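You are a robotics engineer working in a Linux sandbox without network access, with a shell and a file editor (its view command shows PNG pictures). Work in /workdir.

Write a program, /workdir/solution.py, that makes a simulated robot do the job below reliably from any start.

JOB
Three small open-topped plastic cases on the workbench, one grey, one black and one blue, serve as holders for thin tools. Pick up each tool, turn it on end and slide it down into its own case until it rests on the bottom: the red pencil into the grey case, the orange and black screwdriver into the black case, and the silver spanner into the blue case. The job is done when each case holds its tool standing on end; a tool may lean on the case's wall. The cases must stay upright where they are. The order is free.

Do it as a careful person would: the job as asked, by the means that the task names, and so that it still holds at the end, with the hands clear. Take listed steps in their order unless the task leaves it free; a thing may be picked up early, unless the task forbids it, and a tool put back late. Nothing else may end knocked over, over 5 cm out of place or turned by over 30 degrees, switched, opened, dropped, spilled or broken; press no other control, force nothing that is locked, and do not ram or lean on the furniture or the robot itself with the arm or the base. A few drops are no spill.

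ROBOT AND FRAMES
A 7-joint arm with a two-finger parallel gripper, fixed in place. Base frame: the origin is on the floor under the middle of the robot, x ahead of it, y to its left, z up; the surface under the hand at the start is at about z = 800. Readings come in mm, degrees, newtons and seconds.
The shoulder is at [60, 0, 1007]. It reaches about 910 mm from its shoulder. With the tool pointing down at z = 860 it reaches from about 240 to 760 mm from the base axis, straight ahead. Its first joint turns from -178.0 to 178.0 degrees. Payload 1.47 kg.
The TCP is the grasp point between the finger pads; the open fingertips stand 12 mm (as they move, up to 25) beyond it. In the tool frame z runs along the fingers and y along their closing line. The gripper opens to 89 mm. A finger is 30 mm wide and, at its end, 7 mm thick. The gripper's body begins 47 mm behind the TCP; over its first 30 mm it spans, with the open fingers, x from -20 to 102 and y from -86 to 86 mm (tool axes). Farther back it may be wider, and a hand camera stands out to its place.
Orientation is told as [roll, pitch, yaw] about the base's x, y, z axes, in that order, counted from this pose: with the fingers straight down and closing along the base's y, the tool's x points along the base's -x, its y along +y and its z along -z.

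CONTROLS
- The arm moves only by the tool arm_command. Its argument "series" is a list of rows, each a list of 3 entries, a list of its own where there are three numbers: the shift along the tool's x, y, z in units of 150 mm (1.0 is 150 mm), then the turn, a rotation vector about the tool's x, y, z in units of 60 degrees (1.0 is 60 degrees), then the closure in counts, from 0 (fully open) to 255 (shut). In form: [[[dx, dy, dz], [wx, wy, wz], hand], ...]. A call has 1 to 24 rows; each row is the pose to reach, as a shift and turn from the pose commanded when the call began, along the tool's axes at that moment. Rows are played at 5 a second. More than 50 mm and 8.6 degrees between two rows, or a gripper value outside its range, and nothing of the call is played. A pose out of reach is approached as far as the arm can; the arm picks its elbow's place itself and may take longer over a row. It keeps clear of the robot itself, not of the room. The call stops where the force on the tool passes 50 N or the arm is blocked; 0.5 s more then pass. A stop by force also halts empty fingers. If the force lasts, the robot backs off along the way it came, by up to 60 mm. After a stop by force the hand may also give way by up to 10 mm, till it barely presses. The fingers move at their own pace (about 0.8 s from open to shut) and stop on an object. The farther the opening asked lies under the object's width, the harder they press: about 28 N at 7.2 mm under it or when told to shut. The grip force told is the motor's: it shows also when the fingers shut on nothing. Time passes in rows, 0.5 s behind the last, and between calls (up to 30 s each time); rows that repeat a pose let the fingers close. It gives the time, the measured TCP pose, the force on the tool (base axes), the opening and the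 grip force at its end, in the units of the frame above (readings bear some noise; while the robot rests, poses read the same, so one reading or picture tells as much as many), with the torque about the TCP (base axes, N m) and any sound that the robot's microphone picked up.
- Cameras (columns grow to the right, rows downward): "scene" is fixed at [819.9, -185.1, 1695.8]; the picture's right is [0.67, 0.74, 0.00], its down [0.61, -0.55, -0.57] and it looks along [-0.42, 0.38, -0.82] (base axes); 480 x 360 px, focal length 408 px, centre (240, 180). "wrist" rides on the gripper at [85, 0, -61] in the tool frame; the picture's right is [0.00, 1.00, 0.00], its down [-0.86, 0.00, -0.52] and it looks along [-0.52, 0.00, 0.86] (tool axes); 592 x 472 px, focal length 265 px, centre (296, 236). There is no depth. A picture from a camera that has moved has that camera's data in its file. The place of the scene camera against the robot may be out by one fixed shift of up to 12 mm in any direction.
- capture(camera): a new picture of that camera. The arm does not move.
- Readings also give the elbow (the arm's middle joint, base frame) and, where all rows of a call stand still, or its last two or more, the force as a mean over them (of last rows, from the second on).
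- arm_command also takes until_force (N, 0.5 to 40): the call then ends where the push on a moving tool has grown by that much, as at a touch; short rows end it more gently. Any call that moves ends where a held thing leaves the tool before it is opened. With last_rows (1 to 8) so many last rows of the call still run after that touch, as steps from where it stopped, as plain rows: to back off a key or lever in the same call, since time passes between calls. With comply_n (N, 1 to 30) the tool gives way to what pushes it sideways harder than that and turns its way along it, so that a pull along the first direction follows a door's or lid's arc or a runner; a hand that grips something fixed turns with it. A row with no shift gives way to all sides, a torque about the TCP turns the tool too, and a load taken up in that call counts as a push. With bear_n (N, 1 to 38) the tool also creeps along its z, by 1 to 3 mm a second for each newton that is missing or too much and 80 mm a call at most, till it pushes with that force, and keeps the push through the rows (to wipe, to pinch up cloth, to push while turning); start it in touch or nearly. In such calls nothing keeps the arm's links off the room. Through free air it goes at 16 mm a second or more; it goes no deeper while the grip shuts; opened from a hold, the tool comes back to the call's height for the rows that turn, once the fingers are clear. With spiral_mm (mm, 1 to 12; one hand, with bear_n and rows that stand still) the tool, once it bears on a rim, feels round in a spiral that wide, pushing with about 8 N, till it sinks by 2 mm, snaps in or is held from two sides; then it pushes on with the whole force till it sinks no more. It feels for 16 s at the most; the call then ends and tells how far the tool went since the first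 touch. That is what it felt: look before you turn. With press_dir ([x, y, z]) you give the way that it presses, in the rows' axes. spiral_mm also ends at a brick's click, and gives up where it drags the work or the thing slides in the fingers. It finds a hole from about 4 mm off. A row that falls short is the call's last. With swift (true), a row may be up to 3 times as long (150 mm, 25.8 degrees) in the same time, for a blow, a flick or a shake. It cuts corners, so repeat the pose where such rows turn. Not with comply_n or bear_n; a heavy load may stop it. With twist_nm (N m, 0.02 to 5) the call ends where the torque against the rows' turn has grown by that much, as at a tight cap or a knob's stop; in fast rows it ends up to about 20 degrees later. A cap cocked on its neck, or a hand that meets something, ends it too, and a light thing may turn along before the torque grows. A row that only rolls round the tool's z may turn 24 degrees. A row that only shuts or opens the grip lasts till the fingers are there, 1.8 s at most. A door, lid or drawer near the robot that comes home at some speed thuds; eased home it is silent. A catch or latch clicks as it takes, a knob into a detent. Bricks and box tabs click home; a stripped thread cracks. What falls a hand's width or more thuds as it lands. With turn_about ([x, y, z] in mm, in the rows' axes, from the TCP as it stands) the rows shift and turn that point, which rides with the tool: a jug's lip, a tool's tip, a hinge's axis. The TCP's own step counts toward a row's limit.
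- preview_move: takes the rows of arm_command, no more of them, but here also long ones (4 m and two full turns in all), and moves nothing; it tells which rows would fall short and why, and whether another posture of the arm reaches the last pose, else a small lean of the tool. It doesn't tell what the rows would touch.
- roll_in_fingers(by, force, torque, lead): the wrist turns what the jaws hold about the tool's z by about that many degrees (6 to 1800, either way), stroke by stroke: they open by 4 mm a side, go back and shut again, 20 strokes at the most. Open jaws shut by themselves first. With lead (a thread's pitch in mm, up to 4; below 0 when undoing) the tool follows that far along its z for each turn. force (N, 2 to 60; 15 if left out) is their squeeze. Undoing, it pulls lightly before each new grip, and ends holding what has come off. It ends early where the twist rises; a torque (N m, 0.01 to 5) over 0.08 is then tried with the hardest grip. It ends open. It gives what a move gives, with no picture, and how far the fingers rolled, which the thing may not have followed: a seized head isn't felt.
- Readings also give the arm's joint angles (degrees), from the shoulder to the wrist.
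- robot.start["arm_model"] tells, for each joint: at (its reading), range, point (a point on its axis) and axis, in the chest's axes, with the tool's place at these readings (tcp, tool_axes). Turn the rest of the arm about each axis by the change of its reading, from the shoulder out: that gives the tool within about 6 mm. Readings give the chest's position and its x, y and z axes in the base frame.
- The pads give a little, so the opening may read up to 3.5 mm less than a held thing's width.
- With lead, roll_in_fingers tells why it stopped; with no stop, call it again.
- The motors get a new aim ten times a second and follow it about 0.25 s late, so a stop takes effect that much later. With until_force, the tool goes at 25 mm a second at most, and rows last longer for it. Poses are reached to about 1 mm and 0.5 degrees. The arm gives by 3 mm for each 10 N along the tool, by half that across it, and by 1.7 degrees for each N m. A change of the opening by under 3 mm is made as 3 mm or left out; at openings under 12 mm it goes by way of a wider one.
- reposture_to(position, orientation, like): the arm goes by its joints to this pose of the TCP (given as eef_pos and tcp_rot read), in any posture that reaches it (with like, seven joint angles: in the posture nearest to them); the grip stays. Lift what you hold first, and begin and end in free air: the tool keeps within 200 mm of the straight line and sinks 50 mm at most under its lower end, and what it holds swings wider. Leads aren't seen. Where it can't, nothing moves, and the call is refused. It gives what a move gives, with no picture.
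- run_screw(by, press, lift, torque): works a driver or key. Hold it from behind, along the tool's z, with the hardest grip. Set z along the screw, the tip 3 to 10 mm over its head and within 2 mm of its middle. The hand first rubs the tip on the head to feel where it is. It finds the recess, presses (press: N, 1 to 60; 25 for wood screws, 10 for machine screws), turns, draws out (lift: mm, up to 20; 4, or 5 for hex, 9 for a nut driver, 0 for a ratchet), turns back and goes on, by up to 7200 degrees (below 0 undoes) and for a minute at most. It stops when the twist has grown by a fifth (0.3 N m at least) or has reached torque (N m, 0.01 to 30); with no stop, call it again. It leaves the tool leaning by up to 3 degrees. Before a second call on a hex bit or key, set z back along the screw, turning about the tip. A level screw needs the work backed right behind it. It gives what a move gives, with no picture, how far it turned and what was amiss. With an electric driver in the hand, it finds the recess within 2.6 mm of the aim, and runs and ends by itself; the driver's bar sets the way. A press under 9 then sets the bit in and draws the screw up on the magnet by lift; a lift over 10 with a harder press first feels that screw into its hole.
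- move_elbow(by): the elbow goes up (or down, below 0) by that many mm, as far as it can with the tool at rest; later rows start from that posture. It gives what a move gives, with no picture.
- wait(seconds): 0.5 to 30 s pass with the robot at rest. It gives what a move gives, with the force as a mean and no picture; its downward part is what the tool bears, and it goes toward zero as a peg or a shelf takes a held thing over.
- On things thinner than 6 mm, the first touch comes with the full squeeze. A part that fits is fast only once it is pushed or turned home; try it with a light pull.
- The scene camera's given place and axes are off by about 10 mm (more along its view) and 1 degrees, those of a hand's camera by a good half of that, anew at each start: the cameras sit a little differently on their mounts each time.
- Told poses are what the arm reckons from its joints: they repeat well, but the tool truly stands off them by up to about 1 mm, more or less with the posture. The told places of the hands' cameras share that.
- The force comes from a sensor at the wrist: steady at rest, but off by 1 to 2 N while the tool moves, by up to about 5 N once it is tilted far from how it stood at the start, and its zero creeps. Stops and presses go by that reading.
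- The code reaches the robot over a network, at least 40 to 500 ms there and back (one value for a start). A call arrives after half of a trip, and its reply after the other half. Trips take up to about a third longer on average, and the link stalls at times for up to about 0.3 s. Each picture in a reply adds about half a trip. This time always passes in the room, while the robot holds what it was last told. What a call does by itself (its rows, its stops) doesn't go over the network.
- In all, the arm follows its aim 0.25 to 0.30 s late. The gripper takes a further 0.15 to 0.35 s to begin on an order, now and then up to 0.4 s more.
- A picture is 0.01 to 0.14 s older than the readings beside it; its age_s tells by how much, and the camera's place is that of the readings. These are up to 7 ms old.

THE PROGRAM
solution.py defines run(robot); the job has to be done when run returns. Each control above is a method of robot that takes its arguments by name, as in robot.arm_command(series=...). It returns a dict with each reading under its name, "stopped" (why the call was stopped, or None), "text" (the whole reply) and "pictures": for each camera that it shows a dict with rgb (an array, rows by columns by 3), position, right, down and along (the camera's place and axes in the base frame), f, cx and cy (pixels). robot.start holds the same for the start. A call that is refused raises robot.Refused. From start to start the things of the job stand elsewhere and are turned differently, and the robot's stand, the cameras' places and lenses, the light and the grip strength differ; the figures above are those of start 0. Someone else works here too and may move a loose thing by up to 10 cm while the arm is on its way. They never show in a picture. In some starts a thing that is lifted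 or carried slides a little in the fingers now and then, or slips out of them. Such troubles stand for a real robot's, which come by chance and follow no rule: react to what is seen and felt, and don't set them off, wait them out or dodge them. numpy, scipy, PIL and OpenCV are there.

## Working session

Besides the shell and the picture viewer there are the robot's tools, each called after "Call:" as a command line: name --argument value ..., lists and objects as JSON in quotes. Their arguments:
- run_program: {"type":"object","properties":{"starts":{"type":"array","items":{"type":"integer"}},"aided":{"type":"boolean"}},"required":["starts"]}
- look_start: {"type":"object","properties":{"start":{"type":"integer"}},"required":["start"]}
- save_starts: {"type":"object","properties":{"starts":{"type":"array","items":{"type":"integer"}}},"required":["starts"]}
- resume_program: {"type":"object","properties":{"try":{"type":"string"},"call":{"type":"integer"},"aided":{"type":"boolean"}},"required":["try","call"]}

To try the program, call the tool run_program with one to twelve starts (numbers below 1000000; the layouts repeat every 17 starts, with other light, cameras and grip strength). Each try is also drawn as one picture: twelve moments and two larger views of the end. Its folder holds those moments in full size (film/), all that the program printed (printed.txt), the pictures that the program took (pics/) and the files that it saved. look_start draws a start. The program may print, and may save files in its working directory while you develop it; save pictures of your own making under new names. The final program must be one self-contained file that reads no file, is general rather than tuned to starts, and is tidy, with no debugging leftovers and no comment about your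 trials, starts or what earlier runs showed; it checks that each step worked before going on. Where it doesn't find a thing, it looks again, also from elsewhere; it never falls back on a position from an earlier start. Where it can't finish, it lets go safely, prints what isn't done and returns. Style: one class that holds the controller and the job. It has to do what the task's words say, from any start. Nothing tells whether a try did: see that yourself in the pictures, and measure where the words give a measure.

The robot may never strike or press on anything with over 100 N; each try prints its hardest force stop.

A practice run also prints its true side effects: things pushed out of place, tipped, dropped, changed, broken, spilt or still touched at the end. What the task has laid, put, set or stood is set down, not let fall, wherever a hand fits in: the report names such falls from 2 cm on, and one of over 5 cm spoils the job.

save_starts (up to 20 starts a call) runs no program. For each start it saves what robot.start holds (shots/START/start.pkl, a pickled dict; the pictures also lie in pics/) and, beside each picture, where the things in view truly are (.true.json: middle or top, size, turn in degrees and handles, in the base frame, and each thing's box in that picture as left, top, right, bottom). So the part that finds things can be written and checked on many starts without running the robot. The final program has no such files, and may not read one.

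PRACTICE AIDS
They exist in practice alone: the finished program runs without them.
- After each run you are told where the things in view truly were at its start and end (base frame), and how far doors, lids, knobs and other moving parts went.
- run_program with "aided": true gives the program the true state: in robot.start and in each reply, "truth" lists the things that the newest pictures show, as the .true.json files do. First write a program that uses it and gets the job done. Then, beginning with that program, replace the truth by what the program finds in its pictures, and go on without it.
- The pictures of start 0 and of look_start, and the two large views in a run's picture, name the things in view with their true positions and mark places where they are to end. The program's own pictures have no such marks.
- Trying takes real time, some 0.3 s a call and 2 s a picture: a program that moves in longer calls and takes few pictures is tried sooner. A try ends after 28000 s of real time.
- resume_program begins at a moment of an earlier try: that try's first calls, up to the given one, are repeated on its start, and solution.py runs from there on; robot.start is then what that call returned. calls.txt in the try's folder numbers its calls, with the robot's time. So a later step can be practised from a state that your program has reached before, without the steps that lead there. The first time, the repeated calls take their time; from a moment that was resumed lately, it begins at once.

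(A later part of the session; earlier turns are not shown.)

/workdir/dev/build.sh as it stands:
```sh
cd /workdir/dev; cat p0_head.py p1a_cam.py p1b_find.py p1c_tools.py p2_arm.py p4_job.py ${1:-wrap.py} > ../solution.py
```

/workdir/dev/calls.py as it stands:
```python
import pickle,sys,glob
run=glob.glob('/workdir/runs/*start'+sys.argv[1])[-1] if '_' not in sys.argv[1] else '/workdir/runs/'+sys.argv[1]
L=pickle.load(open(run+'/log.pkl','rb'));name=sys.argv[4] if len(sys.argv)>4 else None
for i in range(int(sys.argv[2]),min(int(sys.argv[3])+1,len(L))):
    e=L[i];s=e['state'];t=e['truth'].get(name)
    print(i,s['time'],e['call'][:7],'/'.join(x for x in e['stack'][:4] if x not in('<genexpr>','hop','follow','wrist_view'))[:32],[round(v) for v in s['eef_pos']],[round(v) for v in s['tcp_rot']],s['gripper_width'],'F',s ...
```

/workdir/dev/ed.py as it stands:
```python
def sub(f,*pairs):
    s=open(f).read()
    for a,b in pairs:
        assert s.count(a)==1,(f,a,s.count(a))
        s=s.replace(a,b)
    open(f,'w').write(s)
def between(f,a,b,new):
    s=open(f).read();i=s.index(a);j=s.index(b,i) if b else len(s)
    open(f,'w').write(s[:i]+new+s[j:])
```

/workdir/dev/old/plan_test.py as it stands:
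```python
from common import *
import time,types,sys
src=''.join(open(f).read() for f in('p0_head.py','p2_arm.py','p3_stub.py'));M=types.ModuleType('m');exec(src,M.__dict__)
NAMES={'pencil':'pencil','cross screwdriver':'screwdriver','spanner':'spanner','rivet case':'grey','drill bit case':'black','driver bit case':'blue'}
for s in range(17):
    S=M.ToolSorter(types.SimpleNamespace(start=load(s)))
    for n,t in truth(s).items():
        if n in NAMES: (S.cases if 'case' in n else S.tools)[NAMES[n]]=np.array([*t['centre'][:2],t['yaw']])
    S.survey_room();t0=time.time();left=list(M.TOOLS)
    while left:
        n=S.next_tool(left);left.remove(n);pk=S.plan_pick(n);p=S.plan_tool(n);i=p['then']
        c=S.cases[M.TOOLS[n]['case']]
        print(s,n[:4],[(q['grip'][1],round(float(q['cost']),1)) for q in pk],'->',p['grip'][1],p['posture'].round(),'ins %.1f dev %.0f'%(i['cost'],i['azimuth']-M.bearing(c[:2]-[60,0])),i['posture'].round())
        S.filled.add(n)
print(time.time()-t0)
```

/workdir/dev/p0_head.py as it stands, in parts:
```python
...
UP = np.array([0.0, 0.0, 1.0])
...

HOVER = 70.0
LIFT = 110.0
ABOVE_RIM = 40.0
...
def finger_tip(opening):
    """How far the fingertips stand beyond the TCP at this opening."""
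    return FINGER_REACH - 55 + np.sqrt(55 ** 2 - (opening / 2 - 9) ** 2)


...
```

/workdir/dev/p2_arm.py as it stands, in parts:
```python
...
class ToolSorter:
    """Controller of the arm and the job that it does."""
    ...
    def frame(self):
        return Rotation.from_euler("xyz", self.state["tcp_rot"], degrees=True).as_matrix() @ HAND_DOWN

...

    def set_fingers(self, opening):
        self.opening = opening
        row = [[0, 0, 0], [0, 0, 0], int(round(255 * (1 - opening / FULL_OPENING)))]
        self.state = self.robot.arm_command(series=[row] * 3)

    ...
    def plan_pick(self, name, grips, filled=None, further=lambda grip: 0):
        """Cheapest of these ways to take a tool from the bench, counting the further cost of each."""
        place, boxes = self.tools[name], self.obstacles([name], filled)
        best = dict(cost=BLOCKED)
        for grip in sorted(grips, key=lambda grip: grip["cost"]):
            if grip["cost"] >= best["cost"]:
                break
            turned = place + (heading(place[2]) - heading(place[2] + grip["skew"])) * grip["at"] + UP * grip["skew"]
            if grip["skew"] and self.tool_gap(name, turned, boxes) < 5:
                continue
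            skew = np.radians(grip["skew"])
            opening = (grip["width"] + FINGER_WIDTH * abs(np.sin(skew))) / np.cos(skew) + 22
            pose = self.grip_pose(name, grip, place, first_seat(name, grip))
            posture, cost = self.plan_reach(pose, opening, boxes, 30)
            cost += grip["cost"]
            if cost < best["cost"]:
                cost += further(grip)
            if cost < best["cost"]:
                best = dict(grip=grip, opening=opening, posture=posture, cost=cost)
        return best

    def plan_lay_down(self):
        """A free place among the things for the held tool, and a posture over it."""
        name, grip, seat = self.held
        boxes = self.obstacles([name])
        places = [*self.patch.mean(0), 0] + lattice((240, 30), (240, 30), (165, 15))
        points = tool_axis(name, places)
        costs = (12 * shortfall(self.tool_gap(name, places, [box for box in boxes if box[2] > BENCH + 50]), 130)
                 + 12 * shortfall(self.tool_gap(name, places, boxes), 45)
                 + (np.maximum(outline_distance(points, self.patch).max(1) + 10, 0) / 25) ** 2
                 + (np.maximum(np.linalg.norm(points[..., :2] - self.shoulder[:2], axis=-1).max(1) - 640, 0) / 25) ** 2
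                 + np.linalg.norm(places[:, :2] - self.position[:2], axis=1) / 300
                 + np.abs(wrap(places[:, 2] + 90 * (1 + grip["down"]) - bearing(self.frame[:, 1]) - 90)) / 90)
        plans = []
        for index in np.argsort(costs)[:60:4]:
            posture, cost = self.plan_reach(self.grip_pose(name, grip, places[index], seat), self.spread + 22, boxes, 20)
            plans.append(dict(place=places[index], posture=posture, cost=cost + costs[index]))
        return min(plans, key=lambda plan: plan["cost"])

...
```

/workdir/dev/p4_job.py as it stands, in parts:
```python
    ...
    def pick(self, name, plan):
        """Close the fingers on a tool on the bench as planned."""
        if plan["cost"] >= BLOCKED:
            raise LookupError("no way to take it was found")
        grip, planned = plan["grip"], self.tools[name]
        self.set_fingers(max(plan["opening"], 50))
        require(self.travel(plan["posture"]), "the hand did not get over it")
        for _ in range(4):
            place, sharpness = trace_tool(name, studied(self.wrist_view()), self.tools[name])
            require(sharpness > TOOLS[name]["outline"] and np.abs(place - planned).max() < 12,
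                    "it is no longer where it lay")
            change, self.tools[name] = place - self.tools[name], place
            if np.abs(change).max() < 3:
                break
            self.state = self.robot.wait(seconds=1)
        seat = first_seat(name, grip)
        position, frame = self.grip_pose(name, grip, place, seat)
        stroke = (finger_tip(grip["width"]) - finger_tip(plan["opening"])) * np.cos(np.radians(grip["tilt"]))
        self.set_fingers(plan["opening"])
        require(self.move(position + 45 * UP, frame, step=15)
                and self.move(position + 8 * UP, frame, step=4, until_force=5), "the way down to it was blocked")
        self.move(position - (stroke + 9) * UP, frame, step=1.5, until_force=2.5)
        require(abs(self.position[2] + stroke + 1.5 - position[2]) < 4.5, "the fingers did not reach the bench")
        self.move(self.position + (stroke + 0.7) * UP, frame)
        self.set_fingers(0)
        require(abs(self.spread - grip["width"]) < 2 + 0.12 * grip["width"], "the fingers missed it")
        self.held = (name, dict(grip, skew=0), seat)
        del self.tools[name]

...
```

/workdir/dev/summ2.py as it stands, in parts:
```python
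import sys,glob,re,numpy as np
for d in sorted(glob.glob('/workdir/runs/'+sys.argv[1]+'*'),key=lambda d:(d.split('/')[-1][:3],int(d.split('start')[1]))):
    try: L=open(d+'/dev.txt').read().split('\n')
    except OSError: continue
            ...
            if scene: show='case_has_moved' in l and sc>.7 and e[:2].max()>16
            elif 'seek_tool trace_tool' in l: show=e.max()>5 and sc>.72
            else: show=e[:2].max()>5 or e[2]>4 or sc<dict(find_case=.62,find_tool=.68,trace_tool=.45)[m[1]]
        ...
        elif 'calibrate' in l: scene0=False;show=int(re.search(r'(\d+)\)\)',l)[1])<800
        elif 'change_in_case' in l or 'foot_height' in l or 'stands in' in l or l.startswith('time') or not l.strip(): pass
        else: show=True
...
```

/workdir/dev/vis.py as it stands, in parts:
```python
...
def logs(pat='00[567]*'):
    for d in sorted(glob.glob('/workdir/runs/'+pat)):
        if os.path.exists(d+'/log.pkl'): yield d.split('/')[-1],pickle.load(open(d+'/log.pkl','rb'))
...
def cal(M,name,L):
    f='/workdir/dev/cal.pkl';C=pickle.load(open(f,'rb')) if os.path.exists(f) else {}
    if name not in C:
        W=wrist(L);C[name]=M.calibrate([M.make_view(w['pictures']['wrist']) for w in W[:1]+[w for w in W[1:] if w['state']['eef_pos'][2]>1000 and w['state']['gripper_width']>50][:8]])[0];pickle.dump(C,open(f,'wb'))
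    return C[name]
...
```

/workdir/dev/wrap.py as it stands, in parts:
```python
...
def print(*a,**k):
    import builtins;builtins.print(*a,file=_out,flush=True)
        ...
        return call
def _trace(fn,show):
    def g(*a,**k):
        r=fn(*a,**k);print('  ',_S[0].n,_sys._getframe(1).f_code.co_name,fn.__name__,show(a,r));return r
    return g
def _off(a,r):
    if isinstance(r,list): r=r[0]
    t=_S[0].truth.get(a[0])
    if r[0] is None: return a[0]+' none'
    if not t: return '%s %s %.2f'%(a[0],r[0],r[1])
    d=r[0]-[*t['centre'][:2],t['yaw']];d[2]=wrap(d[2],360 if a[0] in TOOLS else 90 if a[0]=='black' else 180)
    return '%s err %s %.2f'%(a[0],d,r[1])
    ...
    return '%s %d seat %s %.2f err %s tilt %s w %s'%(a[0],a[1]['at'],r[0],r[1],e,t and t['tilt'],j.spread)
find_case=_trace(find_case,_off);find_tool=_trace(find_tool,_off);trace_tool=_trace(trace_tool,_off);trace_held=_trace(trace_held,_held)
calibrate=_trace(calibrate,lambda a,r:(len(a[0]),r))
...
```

```bash
cd /workdir/dev; python - <<'E'
from ed import *
sub('wrap.py',("find_tool=_trace(find_tool,_off);trace_tool=_trace(trace_tool,_off);","find_tool=_trace(find_tool,_off,'spot_tool');trace_tool=_trace(trace_tool,_off,'spot_tool');ToolSorter.spot_tool=_trace(ToolSorter.spot_tool,lambda a,r:_off(a[1:],r));"),
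("def _trace(fn,show):","def _trace(fn,show,skip=None):"),
("r=fn(*a,**k);print(","r=fn(*a,**k)\n        if skip and skip in(_sys._getframe(1).f_code.co_name,_sys._getframe(2).f_code.co_name): return r\n        print("))
sub('summ2.py',("(find_case|find_tool|trace_tool) (\\w+) err","(find_case|find_tool|trace_tool|spot_tool) (\\w+) err"),
("elif 'seek_tool trace_tool' in l: show=e.max()>5 and sc>.72","elif m[1]=='spot_tool': show=e.max()>6 and sc>0"),
("elif 'change_in_case' in l or","elif 'spot_tool' in l or 'change_in_case' in l or"))
E
cat > g5.py <<'E'
from vis import *
import re
for run,L in logs(sys.argv[1]+'*'):
    P={int(m[1]):m[2] for m in re.finditer(r'PICK (\d+) (.*)',open('/workdir/runs/'+run+'/dev.txt').read())}
    for i,e in enumerate(L):
        if e['stack'][:2]==['set_fingers','pick'] and L[i-1]['stack'][:2]==['move','pick']:
            k=max([n for n in P if n<i and n>i-16],default=None)
            if k: print(run[4:],i,P[k].replace("'",''),'open',L[i-1]['state']['gripper_width'],'->',e['state']['gripper_width'],'next',L[i+1]['stack'][:2],L[i+1]['state']['gripper_width'])
E
python g5.py 013 | grep -v "skew: 0"
```

```text
start134 29 screwdriver {at: 74, down: 1, tilt: 30, skew: -45} 0.6 open 60.9 -> 0.0 next ['set_fingers', 'release'] 19.9
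start134 90 spanner {at: -46, down: -1, tilt: 0, skew: -45} 2.2 open 70.8 -> 13.2 next ['move', 'rise'] 13.2
start134 152 pencil {at: -70, down: -1, tilt: 42, skew: 45} 5.8 open 62.8 -> 0.0 next ['set_fingers', 'release'] 19.9
start135 28 screwdriver {at: 48, down: 1, tilt: 15, skew: 45} 0.1 open 60.8 -> 6.1 next ['move', 'rise'] 6.1
start135 88 spanner {at: 10, down: 1, tilt: 15, skew: -45} 0.4 open 72.8 -> 0.0 next ['set_fingers', 'release'] 20.0
start135 144 pencil {at: 35, down: 1, tilt: 0, skew: 45} 1.2 open 62.7 -> 7.7 next ['move', 'rise'] 7.7
start136 28 screwdriver {at: 22, down: -1, tilt: -30, skew: 45} 1.0 open 60.9 -> 6.1 next ['move', 'rise'] 6.1
start136 86 spanner {at: 40, down: -1, tilt: 0, skew: -45} 1.8 open 77.9 -> 0.0 next ['set_fingers', 'release'] 19.7
start136 143 pencil {at: 35, down: 1, tilt: 42, skew: 25} 4.5 open 44.5 -> 6.8 next ['move', 'rise'] 6.8
start137 28 spanner {at: 40, down: 1, tilt: -30, skew: -45} 1.0 open 78.0 -> 0.0 next ['set_fingers', 'release'] 20.0
start137 103 screwdriver {at: 48, down: -1, tilt: 0, skew: -45} 0.6 open 60.5 -> 5.5 next ['move', 'rise'] 0.0
start138 127 spanner {at: -46, down: 1, tilt: 30, skew: -45} 0.5 open 70.4 -> 0.0 next ['set_fingers', 'release'] 20.0
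start138 201 pencil {at: -70, down: 1, tilt: 42, skew: -45} 0.6 open 62.7 -> 0.0 next ['set_fingers', 'release'] 20.0
start139 25 screwdriver {at: 48, down: 1, tilt: 42, skew: 45} 0.8 open 60.8 -> 6.1 next ['move', 'rise'] 6.1
start139 148 pencil {at: 0, down: 1, tilt: -15, skew: 45} 14.9 open 62.6 -> 0.0 next ['set_fingers', 'release'] 20.2
```

```bash
cd /workdir/dev; python - <<'E'
from ed import *
sub('p0_head.py',('HOVER = 70.0\n','SPARE_OPENING = 22.0\nHOVER = 70.0\n'))
sub('p2_arm.py',('/ np.cos(skew) + 22','/ np.cos(skew) + SPARE_OPENING'),('self.spread + 22, boxes, 20)','self.spread + SPARE_OPENING, boxes, 20)'))
sub('p4_job.py',('''        stroke = (finger_tip(grip["width"]) - finger_tip(plan["opening"])) * np.cos(np.radians(grip["tilt"]))
''','''        # The fingertips sink as they close: by this much in all, and until they meet the tool.
        stroke, to_tool = ((finger_tip(opening) - finger_tip(plan["opening"])) * -frame[2, 2]
                           for opening in (grip["width"], plan["opening"] - SPARE_OPENING))
'''),('self.position + (stroke + 0.7) * UP','self.position + (to_tool + 0.7) * UP'))
E
sh build.sh
```

```text
(no output)
```

Call:
run_program --starts '[123,128,133,140,141,142,143,144,145,146,147,148]' --aided true

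```text
start 123: the program ran to its end; ended at 240 s after 125 calls; force stops 0; side effects: none; picture: runs/014_start123/film.png
truly, at the start (base frame, mm): pencil middle [293.0, 530.0, 804.0], turned 48.0 degrees; rivet case middle [573.0, 573.0, 865.0], turned -141.0 degrees; cross screwdriver middle [539.0, 267.0, 815.0], turned 50.0 degrees; drill bit case middle [493.0, 697.0, 853.0], turned 171.0 degrees; spanner middle [556.0, 405.0, 804.0], turned -115.0 degrees; driver bit case middle [679.0, 381.0, 855.0], turned -45.0 degrees; glue bottle middle [-14.0, 764.0, 887.0], turned -105.0 degrees
truly, at the end (base frame, mm): pencil middle [585.0, 546.0, 889.0], turned 61.0 degrees; rivet case middle [573.0, 573.0, 865.0], turned -141.0 degrees; cross screwdriver middle [514.0, 713.0, 906.0], turned 35.0 degrees; drill bit case middle [493.0, 697.0, 853.0], turned 171.0 degrees; spanner middle [707.0, 390.0, 890.0], turned 2.0 degrees; driver bit case middle [679.0, 381.0, 855.0], turned -45.0 degrees; feeder jar middle [846.0, 521.0, 886.0], turned -135.0 degrees; feeder jar middle [880.0, 629.0, 886.0], turned -135.0 degrees

start 128: the program ran to its end; ended at 322 s after 148 calls; force stops 0; side effects: none; picture: runs/014_start128/film.png
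truly, at the start (base frame, mm): pencil middle [351.0, 408.0, 804.0], turned 81.0 degrees; rivet case middle [795.0, 284.0, 865.0], turned 94.0 degrees; cross screwdriver middle [431.0, 285.0, 815.0], turned -130.0 degrees; drill bit case middle [619.0, 530.0, 853.0], turned -81.0 degrees; spanner middle [573.0, 277.0, 804.0], turned -100.0 degrees; driver bit case middle [701.0, 359.0, 855.0], turned 69.0 degrees
truly, at the end (base frame, mm): pencil middle [824.0, 275.0, 890.0], turned 129.0 degrees; rivet case middle [795.0, 284.0, 865.0], turned 94.0 degrees; cross screwdriver middle [637.0, 550.0, 906.0], turned 54.0 degrees; drill bit case middle [620.0, 530.0, 853.0], turned -81.0 degrees; spanner middle [732.0, 359.0, 890.0], turned 29.0 degrees; driver bit case middle [701.0, 358.0, 855.0], turned 69.0 degrees; feeder jar middle [881.0, 414.0, 886.0], turned -135.0 degrees; feeder jar middle [916.0, 523.0, 886.0], turned -135.0 degrees; feeder jar lid middle [881.0, 414.0, 807.0], turned -135.0 degrees; feeder jar lid middle [916.0, 523.0, 807.0], turned -135.0 degrees

start 133: the program ran to its end; ended at 274 s after 123 calls; force stops 0; side effects: none; picture: runs/014_start133/film.png
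truly, at the start (base frame, mm): pencil middle [269.0, 624.0, 804.0], turned 128.0 degrees; rivet case middle [725.0, 416.0, 865.0], turned 156.0 degrees; cross screwdriver middle [276.0, 498.0, 815.0], turned -52.0 degrees; drill bit case middle [418.0, 572.0, 853.0], turned -124.0 degrees; spanner middle [487.0, 349.0, 804.0], turned 165.0 degrees; driver bit case middle [708.0, 541.0, 855.0], turned -128.0 degrees
truly, at the end (base frame, mm): pencil middle [748.0, 437.0, 890.0], turned -159.0 degrees; rivet case middle [725.0, 417.0, 865.0], turned 156.0 degrees; cross screwdriver middle [444.0, 575.0, 906.0], turned 11.0 degrees; drill bit case middle [418.0, 572.0, 853.0], turned -124.0 degrees; spanner middle [736.0, 535.0, 890.0], turned -177.0 degrees; driver bit case middle [708.0, 541.0, 855.0], turned -128.0 degrees

start 140: the program ran to its end; ended at 392 s after 180 calls; force stops 0; side effects: none; picture: runs/014_start140/film.png
truly, at the start (base frame, mm): pencil middle [293.0, 530.0, 804.0], turned 48.0 degrees; rivet case middle [573.0, 573.0, 865.0], turned -141.0 degrees; cross screwdriver middle [539.0, 267.0, 815.0], turned 50.0 degrees; drill bit case middle [493.0, 697.0, 853.0], turned 171.0 degrees; spanner middle [556.0, 405.0, 804.0], turned -115.0 degrees; driver bit case middle [679.0, 381.0, 855.0], turned -45.0 degrees
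truly, at the end (base frame, mm): pencil middle [566.0, 603.0, 890.0], turned -83.0 degrees; rivet case middle [573.0, 573.0, 865.0], turned -141.0 degrees; cross screwdriver middle [513.0, 709.0, 906.0], turned 24.0 degrees; drill bit case middle [494.0, 697.0, 853.0], turned 171.0 degrees; spanner middle [707.0, 392.0, 890.0], turned 1.0 degrees; driver bit case middle [679.0, 381.0, 855.0], turned -45.0 degrees; feeder jar middle [846.0, 521.0, 886.0], turned -135.0 degrees; feeder jar lid middle [846.0, 521.0, 807.0], turned -135.0 degrees; feeder jar middle [880.0, 629.0, 886.0], turned -135.0 degrees
truly, parts that move: orange bar clamp sliding jaw slides from 576 (shut) to -131 (open) mm: -0.3 at the start, -0.3 to -0.3 on the way, -0.3 at the end

start 141: the program ran to its end; ended at 315 s after 170 calls; force stops 0; side effects: none; picture: runs/014_start141/film.png
truly, at the start (base frame, mm): pencil middle [130.0, 648.0, 804.0], turned 22.0 degrees; rivet case middle [568.0, 388.0, 865.0], turned 158.0 degrees; cross screwdriver middle [287.0, 460.0, 815.0], turned -166.0 degrees; drill bit case middle [300.0, 815.0, 853.0], turned -25.0 degrees; spanner middle [425.0, 326.0, 804.0], turned 15.0 degrees; driver bit case middle [598.0, 625.0, 855.0], turned 75.0 degrees
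truly, at the end (base frame, mm): pencil middle [590.0, 409.0, 890.0], turned 24.0 degrees; rivet case middle [568.0, 388.0, 865.0], turned 158.0 degrees; cross screwdriver middle [292.0, 840.0, 906.0], turned 108.0 degrees; drill bit case middle [300.0, 815.0, 853.0], turned -25.0 degrees; spanner middle [621.0, 606.0, 889.0], turned 117.0 degrees; driver bit case middle [598.0, 625.0, 855.0], turned 75.0 degrees; feeder jar middle [775.0, 591.0, 886.0], turned -135.0 degrees; feeder jar lid middle [775.0, 591.0, 807.0], turned -135.0 degrees

start 142: the program ran to its end; ended at 338 s after 171 calls; force stops 0; side effects: pencil on the floor; picture: runs/014_start142/film.png
truly, at the start (base frame, mm): pencil middle [81.0, 512.0, 804.0], turned -98.0 degrees; rivet case middle [639.0, 426.0, 865.0], turned 11.0 degrees; cross screwdriver middle [288.0, 390.0, 815.0], turned -171.0 degrees; drill bit case middle [229.0, 658.0, 853.0], turned 154.0 degrees; spanner middle [527.0, 169.0, 804.0], turned 177.0 degrees; driver bit case middle [398.0, 504.0, 855.0], turned -161.0 degrees
truly, at the end (base frame, mm): rivet case middle [639.0, 426.0, 865.0], turned 11.0 degrees; cross screwdriver middle [224.0, 681.0, 906.0], turned 102.0 degrees; drill bit case middle [229.0, 658.0, 853.0], turned 154.0 degrees; spanner middle [398.0, 534.0, 890.0], turned 65.0 degrees; driver bit case middle [398.0, 504.0, 855.0], turned -161.0 degrees

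start 143: the program ran to its end; ended at 257 s after 125 calls; force stops 0; side effects: none; picture: runs/014_start143/film.png
truly, at the start (base frame, mm): pencil middle [409.0, 212.0, 804.0], turned 165.0 degrees; rivet case middle [647.0, -316.0, 865.0], turned -121.0 degrees; cross screwdriver middle [512.0, 31.0, 815.0], turned -88.0 degrees; drill bit case middle [692.0, -35.0, 853.0], turned -42.0 degrees; spanner middle [427.0, -323.0, 804.0], turned 42.0 degrees; driver bit case middle [592.0, 183.0, 855.0], turned 97.0 degrees
truly, at the end (base frame, mm): pencil middle [677.0, -320.0, 890.0], turned 17.0 degrees; rivet case middle [647.0, -316.0, 865.0], turned -121.0 degrees; cross screwdriver middle [707.0, -18.0, 905.0], turned 69.0 degrees; drill bit case middle [692.0, -35.0, 853.0], turned -42.0 degrees; spanner middle [615.0, 199.0, 890.0], turned 51.0 degrees; driver bit case middle [592.0, 183.0, 855.0], turned 97.0 degrees; feeder jar middle [816.0, -280.0, 886.0], turned 180.0 degrees; feeder jar lid middle [816.0, -280.0, 807.0], turned 180.0 degrees; feeder jar middle [917.0, -228.0, 886.0], turned 180.0 degrees; sandpaper middle [645.0, -593.0, 801.0], its own corners [[724.0, -568.0, 800.0], [632.0, -511.0, 800.0], [566.0, -618.0, 800.0], [658.0, -674.0, 800.0]], 100% lying open

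start 144: the program ran to its end; ended at 297 s after 125 calls; force stops 0; side effects: none; picture: runs/014_start144/film.png
truly, at the start (base frame, mm): pencil middle [334.0, 336.0, 804.0], turned -56.0 degrees; rivet case middle [650.0, -153.0, 865.0], turned -35.0 degrees; cross screwdriver middle [383.0, 153.0, 815.0], turned 40.0 degrees; drill bit case middle [642.0, 320.0, 853.0], turned 12.0 degrees; spanner middle [528.0, -19.0, 804.0], turned -76.0 degrees; driver bit case middle [581.0, 183.0, 855.0], turned -121.0 degrees
truly, at the end (base frame, mm): pencil middle [644.0, -183.0, 890.0], turned -74.0 degrees; rivet case middle [650.0, -153.0, 865.0], turned -35.0 degrees; cross screwdriver middle [662.0, 311.0, 906.0], turned -16.0 degrees; drill bit case middle [642.0, 320.0, 853.0], turned 12.0 degrees; spanner middle [610.0, 182.0, 889.0], turned 165.0 degrees; driver bit case middle [581.0, 183.0, 855.0], turned -121.0 degrees; feeder jar middle [766.0, -130.0, 886.0], turned 180.0 degrees
truly, parts that move: orange bar clamp sliding jaw slides from 576 (shut) to -131 (open) mm: -0.3 at the start, -0.3 to -0.3 on the way, -0.3 at the end

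start 145: the program ran to its end; ended at 243 s after 124 calls; force stops 0; side effects: none; picture: runs/014_start145/film.png
truly, at the start (base frame, mm): pencil middle [351.0, 408.0, 804.0], turned 81.0 degrees; rivet case middle [795.0, 284.0, 865.0], turned 94.0 degrees; cross screwdriver middle [431.0, 285.0, 815.0], turned -130.0 degrees; drill bit case middle [619.0, 530.0, 853.0], turned -81.0 degrees; spanner middle [573.0, 277.0, 804.0], turned -100.0 degrees; driver bit case middle [701.0, 359.0, 855.0], turned 69.0 degrees
truly, at the end (base frame, mm): pencil middle [824.0, 274.0, 890.0], turned 133.0 degrees; rivet case middle [796.0, 284.0, 865.0], turned 94.0 degrees; cross screwdriver middle [621.0, 533.0, 905.0], turned -150.0 degrees; drill bit case middle [619.0, 530.0, 853.0], turned -81.0 degrees; spanner middle [725.0, 338.0, 891.0], turned -60.0 degrees; driver bit case middle [701.0, 359.0, 855.0], turned 69.0 degrees; feeder jar middle [881.0, 415.0, 886.0], turned -135.0 degrees; hive frame middle [763.0, 824.0, 1194.0], turned -110.0 degrees; feeder jar middle [916.0, 523.0, 886.0], turned -135.0 degrees; hive frame middle [797.0, 810.0, 1194.0], turned -110.0 degrees; upper nuc box middle [832.0, 799.0, 1188.0], turned -110.0 degrees; lower nuc lid middle [832.0, 799.0, 1056.0], turned -110.0 degrees

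start 146: the program ran to its end; ended at 299 s after 128 calls; force stops 0; side effects: none; picture: runs/014_start146/film.png
truly, at the start (base frame, mm): pencil middle [308.0, 451.0, 804.0], turned -125.0 degrees; rivet case middle [769.0, 375.0, 865.0], turned 68.0 degrees; cross screwdriver middle [343.0, 303.0, 815.0], turned 167.0 degrees; drill bit case middle [472.0, 634.0, 853.0], turned -61.0 degrees; spanner middle [556.0, 387.0, 804.0], turned -80.0 degrees; driver bit case middle [389.0, 557.0, 855.0], turned 55.0 degrees
truly, at the end (base frame, mm): pencil middle [800.0, 376.0, 890.0], turned 26.0 degrees; rivet case middle [769.0, 375.0, 865.0], turned 68.0 degrees; cross screwdriver middle [474.0, 655.0, 906.0], turned 104.0 degrees; drill bit case middle [472.0, 634.0, 853.0], turned -61.0 degrees; spanner middle [417.0, 554.0, 889.0], turned 178.0 degrees; driver bit case middle [389.0, 557.0, 855.0], turned 55.0 degrees; hand brush middle [282.0, 820.0, 839.0], turned -141.0 degrees; glue bottle middle [21.0, 658.0, 887.0], turned -105.0 degrees

start 147: the program ran to its end; ended at 245 s after 125 calls; force stops 0; side effects: none; picture: runs/014_start147/film.png
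truly, at the start (base frame, mm): pencil middle [498.0, 320.0, 804.0], turned -119.0 degrees; rivet case middle [701.0, -96.0, 865.0], turned 148.0 degrees; cross screwdriver middle [426.0, 101.0, 815.0], turned -92.0 degrees; drill bit case middle [572.0, 121.0, 853.0], turned -154.0 degrees; spanner middle [529.0, -47.0, 804.0], turned -94.0 degrees; driver bit case middle [670.0, 300.0, 855.0], turned -71.0 degrees
truly, at the end (base frame, mm): pencil middle [726.0, -80.0, 890.0], turned 19.0 degrees; rivet case middle [701.0, -97.0, 865.0], turned 148.0 degrees; cross screwdriver middle [590.0, 108.0, 906.0], turned -38.0 degrees; drill bit case middle [572.0, 121.0, 853.0], turned -153.0 degrees; spanner middle [700.0, 300.0, 890.0], turned -32.0 degrees; driver bit case middle [670.0, 300.0, 855.0], turned -71.0 degrees; feeder jar middle [816.0, -80.0, 886.0], turned 180.0 degrees; feeder jar lid middle [816.0, -80.0, 807.0], turned 180.0 degrees; feeder jar middle [917.0, -28.0, 886.0], turned 180.0 degrees; feeder jar lid middle [917.0, -28.0, 807.0], turned 180.0 degrees; sandpaper middle [645.0, -393.0, 801.0], its own corners [[724.0, -368.0, 800.0], [632.0, -311.0, 800.0], [566.0, -418.0, 800.0], [658.0, -474.0, 800.0]], 100% lying open

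start 148: the program ran to its end; ended at 330 s after 166 calls; force stops 0; side effects: none; picture: runs/014_start148/film.png
truly, at the start (base frame, mm): pencil middle [333.0, 506.0, 804.0], turned 70.0 degrees; rivet case middle [664.0, 195.0, 865.0], turned -140.0 degrees; cross screwdriver middle [562.0, 312.0, 815.0], turned -25.0 degrees; drill bit case middle [486.0, 480.0, 853.0], turned -35.0 degrees; spanner middle [532.0, 123.0, 804.0], turned 142.0 degrees; driver bit case middle [626.0, 442.0, 855.0], turned 95.0 degrees
truly, at the end (base frame, mm): pencil middle [693.0, 180.0, 890.0], turned 179.0 degrees; rivet case middle [665.0, 194.0, 865.0], turned -142.0 degrees; cross screwdriver middle [451.0, 472.0, 899.0], turned -170.0 degrees; drill bit case middle [486.0, 480.0, 853.0], turned -35.0 degrees; spanner middle [649.0, 458.0, 890.0], turned 56.0 degrees; driver bit case middle [626.0, 442.0, 855.0], turned 95.0 degrees; feeder jar middle [846.0, 379.0, 886.0], turned -135.0 degrees; feeder jar lid middle [846.0, 379.0, 807.0], turned -135.0 degrees; feeder jar middle [880.0, 487.0, 886.0], turned -135.0 degrees
```

```bash
cd /workdir/dev; python summ2.py 014 | cut -c1-170
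```

```text
== 014_start123 time 240.2 calls 125 scre:1960/81 span:404/80 penc:107/98 feet ['10.2', '6.5', '7.6'] grips ['penc-62', 'scre30', 'span40']
    67 see_seat trace_held spanner 40 seat [ 3.7 27.9 28. ] 0.76 err [-0.5 0.7 -2.5] tilt 27 w 17.6
    73 see_seat trace_held spanner 40 seat [ 8.2 30. 31. ] 0.86 err [ 1. 0.4 -2.6] tilt 93 w 16.8
    75 see_seat trace_held spanner 40 seat [ 8.9 30. 30.9] 0.64 err [ 0.6 1.2 -2. ] tilt 89 w 16.8
== 014_start128 time 321.7 calls 148 scre:1710/80 penc:122/85 span:379/82 feet ['6.3', '5.9', '4.9'] grips ['penc-62', 'scre30', 'span40']
   Setback with the spanner: there is no room at its case.
== 014_start133 time 273.5 calls 123 span:487/80 penc:123/85 scre:1709/79 feet ['2.4', '7.0', '7.2'] grips ['penc-62', 'scre30', 'span-46']
    10 survey find_case blue err [-17.2 -21.8 7.1] 0.47
    67 see_seat trace_held pencil -62 seat [13.2 21.5 -2.3] 0.62 err [15.3 0.3 -1.9] tilt 1 w 7.6
== 014_start140 time 391.4 calls 180 penc:217/92 scre:1757/83 span:544/81 feet ['16.3', '4.2', '4.2'] grips ['penc-62', 'penc62', 'scre30', 'span40']
    10 survey find_case grey err [-26.4 -23.4 5.1] 0.44
    10 survey find_case black err [-18.7 -66.8 -3.3] 0.41
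    12 <lambda> find_case grey err [ 4.9 -5.5 0.5] 0.74
   Setback with the pencil: the fingers missed it.
    ! 47 arm_command 106.8 ['rise', 'stow', 'attempt'] ['stopped in row 7: the held thing left the tool; the commanded pose is now the measured one']
   Setback with the pencil: it slipped out of the fingers.
    56 seek_tool spot_tool pencil err [ 5.7 6.6 -179.9] 0.72
    59 pick trace_tool pencil err [ 5.2 6.4 179.9] 0.60
    66 see_seat trace_held pencil 62 seat [-0.8 21.7 0.4] 0.68 err [-9.7 -0.7 1.3] tilt 96 w 7.6
    68 see_seat trace_held pencil 62 seat [-0.5 22.4 2.4] 0.67 err [-10.3 -0.8 3. ] tilt 96 w 7.6
    74 see_seat trace_held pencil 62 seat [21. 23.2 -0.5] 0.79 err [ 8. 1.1 -1.2] tilt 90 w 7.6
    76 see_seat trace_held pencil 62 seat [21.1 23.3 -0.5] 0.84 err [ 8. 0.8 -1.5] tilt 90 w 7.6
    90 <lambda> find_case black err [12.6 -8.3 -1.6] 0.85
    ! 142 arm_command 309.2 ['rise', 'stow', 'attempt'] ['stopped in row 7: the held thing left the tool; the commanded pose is now the measured one']
   Setback with the spanner: it slipped out of the fingers.
    161 see_seat trace_held spanner 40 seat [ 4.1 25. 22.6] 0.89 err [ 2.7 0.8 -1.8] tilt 22 w 17.9
    167 see_seat trace_held spanner 40 seat [ 4. 24.8 27. ] 0.82 err [-1.9 1.9 -3.8] tilt 94 w 17.7
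    169 see_seat trace_held spanner 40 seat [ 4.3 25.3 27. ] 0.83 err [-1.5 2.1 -4. ] tilt 90 w 17.7
== 014_start141 time 314.4 calls 170 scre:2314/81 span:387/91 penc:149/84 feet ['6.7', '0.3', '5.8'] grips ['penc62', 'scre30', 'span-46']
    ! 33 arm_command 63.8 ['rise', 'stow', 'attempt'] ['stopped in row 7: the held thing left the tool; the commanded pose is now the measured one']
   Setback with the screwdriver: it slipped out of the fingers.
    ! 131 arm_command 243.4 ['rise', 'stow', 'attempt'] ['stopped in row 6: the held thing left the tool; the commanded pose is now the measured one']
   Setback with the pencil: it slipped out of the fingers.
== 014_start142 time 337.5 calls 171 scre:1652/84 span:459/81 feet ['4.7', '3.4'] grips ['scre30', 'span40']
   Setback with the screwdriver: it slipped out of the fingers.
    45 pick trace_tool screwdriver err [-56.7 38.1 -7.1] 0.21
   Setback with the screwdriver: it is no longer where it lay.
    127 <lambda> find_tool pencil err [ 656.2 -352.2 0. ] 0.45
    138 <lambda> find_tool pencil err [559.4 298.4 63.2] 0.43
    144 <lambda> find_tool pencil err [ 583.2 173.6 -136. ] 0.32
   Setback with the pencil: it was not found on the bench.
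    151 <lambda> find_tool pencil err [ 669. -354.5 0. ] 0.44
    162 <lambda> find_tool pencil err [558.8 297.6 63.2] 0.43
    168 <lambda> find_tool pencil err [561.1 159.6 42.6] 0.32
   Setback with the pencil: it was not found on the bench.
   The pencil is NOT in the grey case.
== 014_start143 time 257.1 calls 125 scre:1384/92 span:352/81 penc:141/84 feet ['5.7', '5.7', '4.8'] grips ['penc62', 'scre30', 'span40']
    20 seek_tool spot_tool pencil err [23.4 -5.4 0.3] 0.34
== 014_start144 time 295.9 calls 125 penc:160/86 scre:1820/84 span:329/87 feet ['7.5', '7.0', '3.9'] grips ['penc62', 'scre30', 'span-46']
    13 survey find_tool pencil err [ 394.4 -1028.7 168.4] 0.41
    33 see_seat trace_held pencil 62 seat [ 5.3 21.1 2. ] 0.73 err [ 5.4 -0.8 1. ] tilt 5 w 7.1
    110 see_seat trace_held spanner -46 seat [ 1.9 18.9 5.6] 0.50 err [-0.5 -0.3 -1.5] tilt 95 w 12.7
== 014_start145 time 243.0 calls 124 penc:191/85 span:218/85 scre:1745/93 feet ['6.0', '6.8', '5.8'] grips ['penc-62', 'scre30', 'span40']
== 014_start146 time 298.4 calls 128 penc:556/85 scre:2112/83 span:567/81 feet ['2.7', '5.7', '2.0'] grips ['penc62', 'scre30', 'span-46']
    11 survey find_case grey err [-619.3 -119.8 22. ] 0.42
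    13 <lambda> find_case grey err [-3.6 15.4 0.9] 0.77
    50 stands_in_case find_case grey err [ 2.5 -0.3 -3.3] 0.58
    111 see_seat trace_held spanner -46 seat [-4.6 22.6 -4.3] 0.50 err [-4.2 -0.6 -3.1] tilt 92 w 13.6
== 014_start147 time 245.0 calls 124 scre:1608/81 span:433/81 penc:153/83 feet ['7.9', '5.5', '2.4'] grips ['penc62', 'scre30', 'span40']
    16 seek_tool spot_tool pencil err [ -13.9 -23.1 -179.8] 0.27
    ! refused reposture_to it found no way there; nothing moved [ 23.4 -68.3 11. 115.1 -40.1 92.8 79.3]
== 014_start148 time 329.9 calls 166 scre:1902/117 span:292/81 penc:102/86 feet ['7.5', '4.0', '6.6'] grips ['penc-62', 'scre30', 'scre52', 'span40']
    PICK 16 screwdriver {at: 30, down: -1, tilt: 8, skew: 0} 12.0
    ! 28 arm_command 63.7 ['rise', 'stow', 'attempt'] ['stopped in row 5: the held thing left the tool; the commanded pose is now the measured one']
   Setback with the screwdriver: it slipped out of the fingers.
    ! 125 arm_command 252.9 ['rise', 'stow', 'attempt'] ['stopped in row 5: the held thing left the tool; the commanded pose is now the measured one']
   Setback with the pencil: it slipped out of the fingers.
```

```bash
cd /workdir/dev; python calls.py 142 0 80 pencil | grep "(\[" | cut -c1-170; python calls.py 142 24 46 screwdriver | cut -c1-170
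```

```text
0 0.0 start  [-4, 392, 1240] [0, 0, 0] 89.0 F 0.0  ([81, 512, 804], -98.0, 0)
4 5.2 capture sweep/survey/work [215, 370, 1139] [0, 0, -3] 89.0 F -0.6  ([81, 512, 804], -98.0, 0)
7 10.2 capture sweep/survey/work [436, 265, 1150] [0, 28, -145] 89.0 F 0.3  ([81, 512, 804], -98.0, 0)
9 12.0 capture sweep/survey/work [253, 461, 1110] [0, 33, -113] 89.0 F 0.5  ([81, 512, 804], -98.0, 0)
12 16.1 capture sweep/survey/work [-14, 454, 1150] [0, 28, -81] 89.0 F 0.7  ([81, 512, 804], -98.0, 0)
13 16.1 capture scene_view/align_scene_camera/su [-14, 454, 1150] [0, 28, -81] 89.0 F 0.7  ([81, 512, 804], -98.0, 0)
15 39.1 capture look_at/seek_case/stow [207, 568, 1128] [0, 27, -104] 89.0 F 0.5  ([81, 512, 804], -98.0, 0)
18 43.2 capture look_at/seek_tool/stow [276, 326, 970] [9, 19, -78] 89.0 F -0.1  ([81, 512, 804], -98.0, 0)
21 50.1 capture pick/pick/stow [258, 384, 896] [0, 0, 8] 49.9 F 0.2  ([81, 512, 804], -98.0, 0)
28 62.2 capture see_seat/stow/attempt [258, 385, 826] [0, 0, 9] 6.1 F 0.3  ([81, 512, 804], -98.0, 0)
30 65.8 capture see_seat/stow/attempt [258, 384, 935] [0, 0, 9] 6.1 F -0.8  ([81, 512, 804], -98.0, 0)
37 78.8 capture look_at/seek_case/stow [283, 583, 1127] [0, 27, -54] 89.0 F 0.6  ([-495, 623, 4], -10.0, 86)
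40 83.1 capture look_at/seek_tool/stow [246, 359, 971] [9, 19, -43] 89.0 F 0.1  ([-495, 623, 4], -10.0, 86)
42 86.6 capture look_at/seek_tool/stow [162, 453, 982] [0, -3, 27] 89.0 F -0.2  ([-495, 623, 4], -10.0, 86)
45 93.7 capture pick/pick/stow [142, 468, 896] [0, 0, -24] 49.9 F -0.2  ([-495, 623, 4], -10.0, 86)
50 102.2 capture look_at/seek_case/stow [227, 587, 1136] [8, 19, -62] 89.0 F 0.1  ([-495, 623, 4], -10.0, 86)
53 106.2 capture look_at/seek_tool/stow [203, 401, 971] [9, 19, -36] 89.0 F 0.2  ([-495, 623, 4], -10.0, 86)
55 109.6 capture look_at/seek_tool/stow [283, 321, 962] [0, 28, -65] 89.0 F 0.4  ([-495, 623, 4], -10.0, 86)
58 117.0 capture pick/pick/stow [222, 408, 896] [0, 0, -24] 49.9 F -0.1  ([-495, 623, 4], -10.0, 86)
65 130.2 capture see_seat/stow/attempt [220, 410, 826] [0, 0, -24] 6.1 F -0.1  ([-495, 623, 4], -10.0, 86)
67 133.8 capture see_seat/stow/attempt [220, 409, 936] [0, 0, -24] 6.1 F -0.6  ([-495, 623, 4], -10.0, 86)
72 142.1 capture see_seat/line_up/stow [230, 646, 1076] [-178, 89, 107] 6.1 F -1.0  ([-495, 623, 4], -10.0, 86)
24 56.8 arm_com move/pick/pick/stow [258, 384, 834] [0, 0, 9] 28.2 F 0.1  
25 59.3 arm_com move/pick/pick/stow [258, 384, 825] [0, 0, 9] 28.2 F 0.9 in row 9: the force on the tool chang 
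26 60.5 arm_com move/pick/pick/stow [258, 385, 825] [0, 0, 9] 28.2 F 0.6  
27 62.2 arm_com set_fingers/pick/pick/stow [258, 385, 826] [0, 0, 9] 6.1 F 0.3  
28 62.2 capture see_seat/stow/attempt [258, 385, 826] [0, 0, 9] 6.1 F 0.3  ([288, 389, 815], -171.0, 1)
29 65.8 arm_com move/rise/stow/attempt [258, 384, 935] [0, 0, 9] 6.1 F -0.8  
30 65.8 capture see_seat/stow/attempt [258, 384, 935] [0, 0, 9] 6.1 F -0.8  ([287, 388, 925], -171.0, 1)
31 70.0 repostu travel [221, 419, 995] [11, 39, -23] 0.0 F 0.1  
32 71.8 arm_com set_fingers/release/recover/atte [221, 419, 995] [11, 39, -23] 19.8 F 0.5  
33 73.1 arm_com move/rise/release/recover [221, 419, 1014] [11, 39, -23] 19.8 F 0.0  
34 75.5 arm_com set_fingers/release/recover/atte [221, 419, 1015] [11, 39, -23] 89.0 F 0.1  
35 77.4 repostu travel [260, 506, 1077] [2, 33, -38] 89.0 F 0.2  
36 78.8 repostu travel [283, 583, 1127] [0, 27, -54] 89.0 F 0.6  
37 78.8 capture look_at/seek_case/stow [283, 583, 1127] [0, 27, -54] 89.0 F 0.6  ([169, 458, 815], 156.0, 0)
38 81.5 repostu travel [282, 482, 1066] [5, 23, -50] 89.0 F 0.1  
39 83.1 repostu travel [246, 359, 971] [9, 19, -43] 89.0 F 0.1  
40 83.1 capture look_at/seek_tool/stow [246, 359, 971] [9, 19, -43] 89.0 F 0.1  ([169, 458, 815], 156.0, 0)
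41 86.6 repostu travel [162, 453, 982] [0, -3, 27] 89.0 F -0.2  
42 86.6 capture look_at/seek_tool/stow [162, 453, 982] [0, -3, 27] 89.0 F -0.2  ([169, 458, 815], 156.0, 0)
43 91.6 arm_com set_fingers/pick/pick/stow [162, 453, 983] [0, -3, 26] 49.9 F 0.3  
44 93.7 repostu travel [142, 468, 896] [0, 0, -24] 49.9 F -0.2  
45 93.7 capture pick/pick/stow [142, 468, 896] [0, 0, -24] 49.9 F -0.2  ([215, 423, 815], 156.0, 0)
46 96.2 arm_com set_fingers/release/recover/atte [142, 468, 896] [0, 0, -24] 70.1 F 0.0  
```

View /workdir/runs/014_start142/film.png

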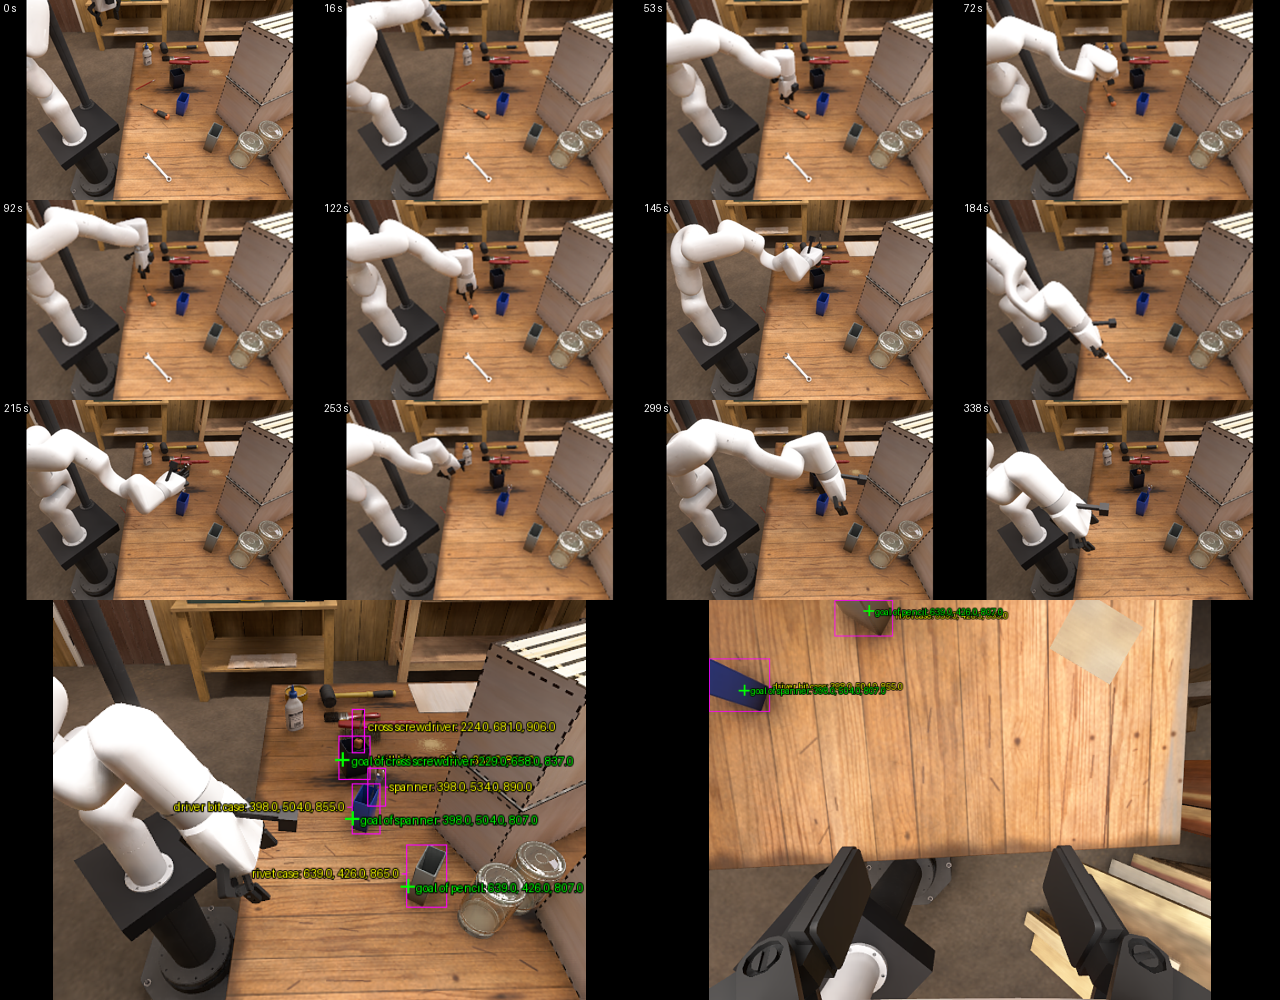

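```bash
cd /workdir/dev; python calls.py 148 44 76 screwdriver | cut -c1-170; grep -n "trace_held screw" ../runs/014_start148/dev.txt; cat h3.py
```

```text
44 94.4 arm_com move/pick/pick/stow [614, 286, 825] [0, 0, 154] 27.5 F -0.2  
45 96.0 arm_com set_fingers/pick/pick/stow [614, 286, 825] [0, 0, 154] 6.1 F -0.2  
46 96.0 capture see_seat/stow/attempt [614, 286, 825] [0, 0, 154] 6.1 F -0.2  ([566, 309, 816], -26.0, 7)
47 99.4 arm_com move/rise/stow/attempt [614, 287, 936] [0, 0, 154] 6.1 F -1.0  
48 99.4 capture see_seat/stow/attempt [614, 287, 936] [0, 0, 154] 6.1 F -1.0  ([566, 310, 924], -26.0, 8)
49 104.2 repostu travel [380, 446, 1170] [-7, 27, 160] 6.1 F -1.2  
50 106.6 repostu travel [476, 427, 1150] [-16, 65, 150] 6.1 F -1.4  
51 108.3 repostu travel [472, 474, 1099] [26, 90, -144] 6.1 F -1.7  
52 109.3 arm_com move/line_up/stow/attempt [472, 475, 1100] [-23, 90, 168] 6.1 F -1.5  
53 109.3 capture see_seat/line_up/stow [472, 475, 1100] [-23, 90, 168] 6.1 F -1.5  ([494, 478, 1043], -168.0, 100)
54 112.7 arm_com move/line_up/stow/attempt [470, 473, 1104] [-4, 82, -173] 6.1 F -1.7  
55 112.7 capture see_seat/line_up/stow [470, 473, 1104] [-4, 82, -173] 6.1 F -1.7  ([484, 475, 1045], -153.0, 93)
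56 112.7 capture scene_view/case_has_moved/line_u [470, 473, 1104] [-4, 82, -173] 6.1 F -1.7  ([484, 475, 1045], -153.0, 93)
57 119.8 arm_com move/lower/insert/stow [470, 473, 1034] [1, 82, -168] 6.1 F -1.4  
58 123.4 arm_com move/lower/insert/stow [493, 480, 988] [1, 78, -168] 6.1 F -1.5  
59 126.7 arm_com move/lower/insert/stow [494, 480, 966] [-1, 78, -170] 6.1 F -0.2 in row 13: the force on the tool chan 
60 127.8 arm_com move/let_go/stow/attempt [494, 480, 968] [-1, 78, -170] 6.1 F -1.5  
61 129.8 arm_com set_fingers/let_go/stow/attempt [494, 480, 968] [-1, 77, -170] 40.7 F -0.6  
62 132.3 arm_com move/let_go/stow/attempt [424, 466, 972] [-1, 77, -170] 40.7 F -0.7  
63 134.3 arm_com move/let_go/stow/attempt [399, 461, 1052] [-1, 77, -170] 40.7 F -0.9  
64 136.4 arm_com set_fingers/let_go/stow/attempt [399, 461, 1052] [-1, 77, -170] 88.4 F -0.8  
65 139.1 repostu travel [517, 129, 1212] [0, 53, 134] 88.4 F -0.4  
66 141.6 repostu travel [431, 437, 1136] [-9, 19, -174] 88.4 F -0.4  
67 141.6 capture stands_in_case/stow/attempt [431, 437, 1136] [-9, 19, -174] 88.4 F -0.4  ([451, 472, 899], -170.0, 117)
68 145.8 repostu travel [565, 421, 1082] [-8, 19, 175] 88.4 F -0.3  
69 145.8 capture look_at/seek_case/stow [565, 421, 1082] [-8, 19, 175] 88.4 F -0.3  ([451, 472, 899], -170.0, 117)
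70 149.1 repostu travel [542, 284, 1038] [-8, 19, 151] 88.4 F -0.2  
71 150.5 repostu travel [475, 154, 971] [-9, 19, 127] 88.4 F 0.0  
72 150.5 capture look_at/seek_tool/stow [475, 154, 971] [-9, 19, 127] 88.4 F 0.0  ([451, 472, 899], -170.0, 117)
73 155.2 arm_com set_fingers/pick/pick/stow [475, 154, 971] [-8, 19, 127] 50.4 F -0.1  
74 157.6 repostu travel [484, 151, 945] [10, 9, -166] 50.4 F -0.1  
75 159.8 repostu travel [492, 148, 921] [6, -3, -103] 50.4 F 0.0  
76 162.1 repostu travel [501, 148, 896] [0, 0, -38] 50.4 F 0.0  
17:   27 see_seat trace_held screwdriver 30 seat [-0.1 14.6 -8.8] 0.85 err [ 0.  -0.6  2.8] tilt 6 w 6.1
25:   46 see_seat trace_held screwdriver 52 seat [ 0.  14.2 -2.1] 0.91 err [ 1.6 -1.1  2.9] tilt 7 w 6.1
26:   48 see_seat trace_held screwdriver 52 seat [ 0.7 14.   0.3] 0.91 err [ 2.5 -0.4  2.5] tilt 8 w 6.1
27:   53 see_seat trace_held screwdriver 52 seat [-2.  16.1  7.4] 1.08 err [ 2.9 -1.1  0.7] tilt 100 w 6.1
28:   55 see_seat trace_held screwdriver 52 seat [-2.  16.1  7.5] 1.13 err [ 3.2 -1.5  1.6] tilt 93 w 6.1
from plan_test import *
import collections
D=pickle.load(open('views.pkl','rb'))
runs=sorted({d['run'] for d in D});part=int(sys.argv[1])
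for run in runs[part::2]:
    ds=[d for d in D if d['run']==run];S=setup(int(run.split('start')[1])%17,False)
    vs=[M.studied(d['view']) for d in ds if d['kind'] in('first','survey')];T=[d for d in ds if d['kind']=='scene'][0]
    sc=M.studied(T['view']);T=T['all'];out=run[4:];cases={}
    for c in M.CASES:
        for lab,V,tol in (('w',vs,8),('s',[sc],45)):
            f=M.find_case(c,V,S.middle,650)
            good=[s for p,s in f if np.linalg.norm(p[:2]-T[c]['centre'][:2])<tol];bad=[s for p,s in f if np.linalg.norm(p[:2]-T[c]['centre'][:2])>60]
            g,b=max(good+[0]),max(bad+[0])
            if g<.65 or b>g-.12: out+=' | %s %s good %.2f bad %.2f'%(c,lab,g,b)
        cases[c]=tplace(T[c])
    for n in M.TOOLS:
        f=M.find_tool(n,vs,cases,S.middle,650);t=tplace(T[n])
        good=[s for p,s in f if np.linalg.norm(p[:2]-t[:2])<12 and abs(M.wrap(p[2]-t[2]))<10];bad=[s for p,s in f if np.linalg.norm(p[:2]-t[:2])>12 or abs(M.wrap(p[2]-t[2]))>10]
        g,b=max(good+[0]),max(bad+[0])
        if g<.75 or b>g-.08: out+=' | %s good %.2f bad %.2f'%(n,g,b)
    print(out,flush=True)
```

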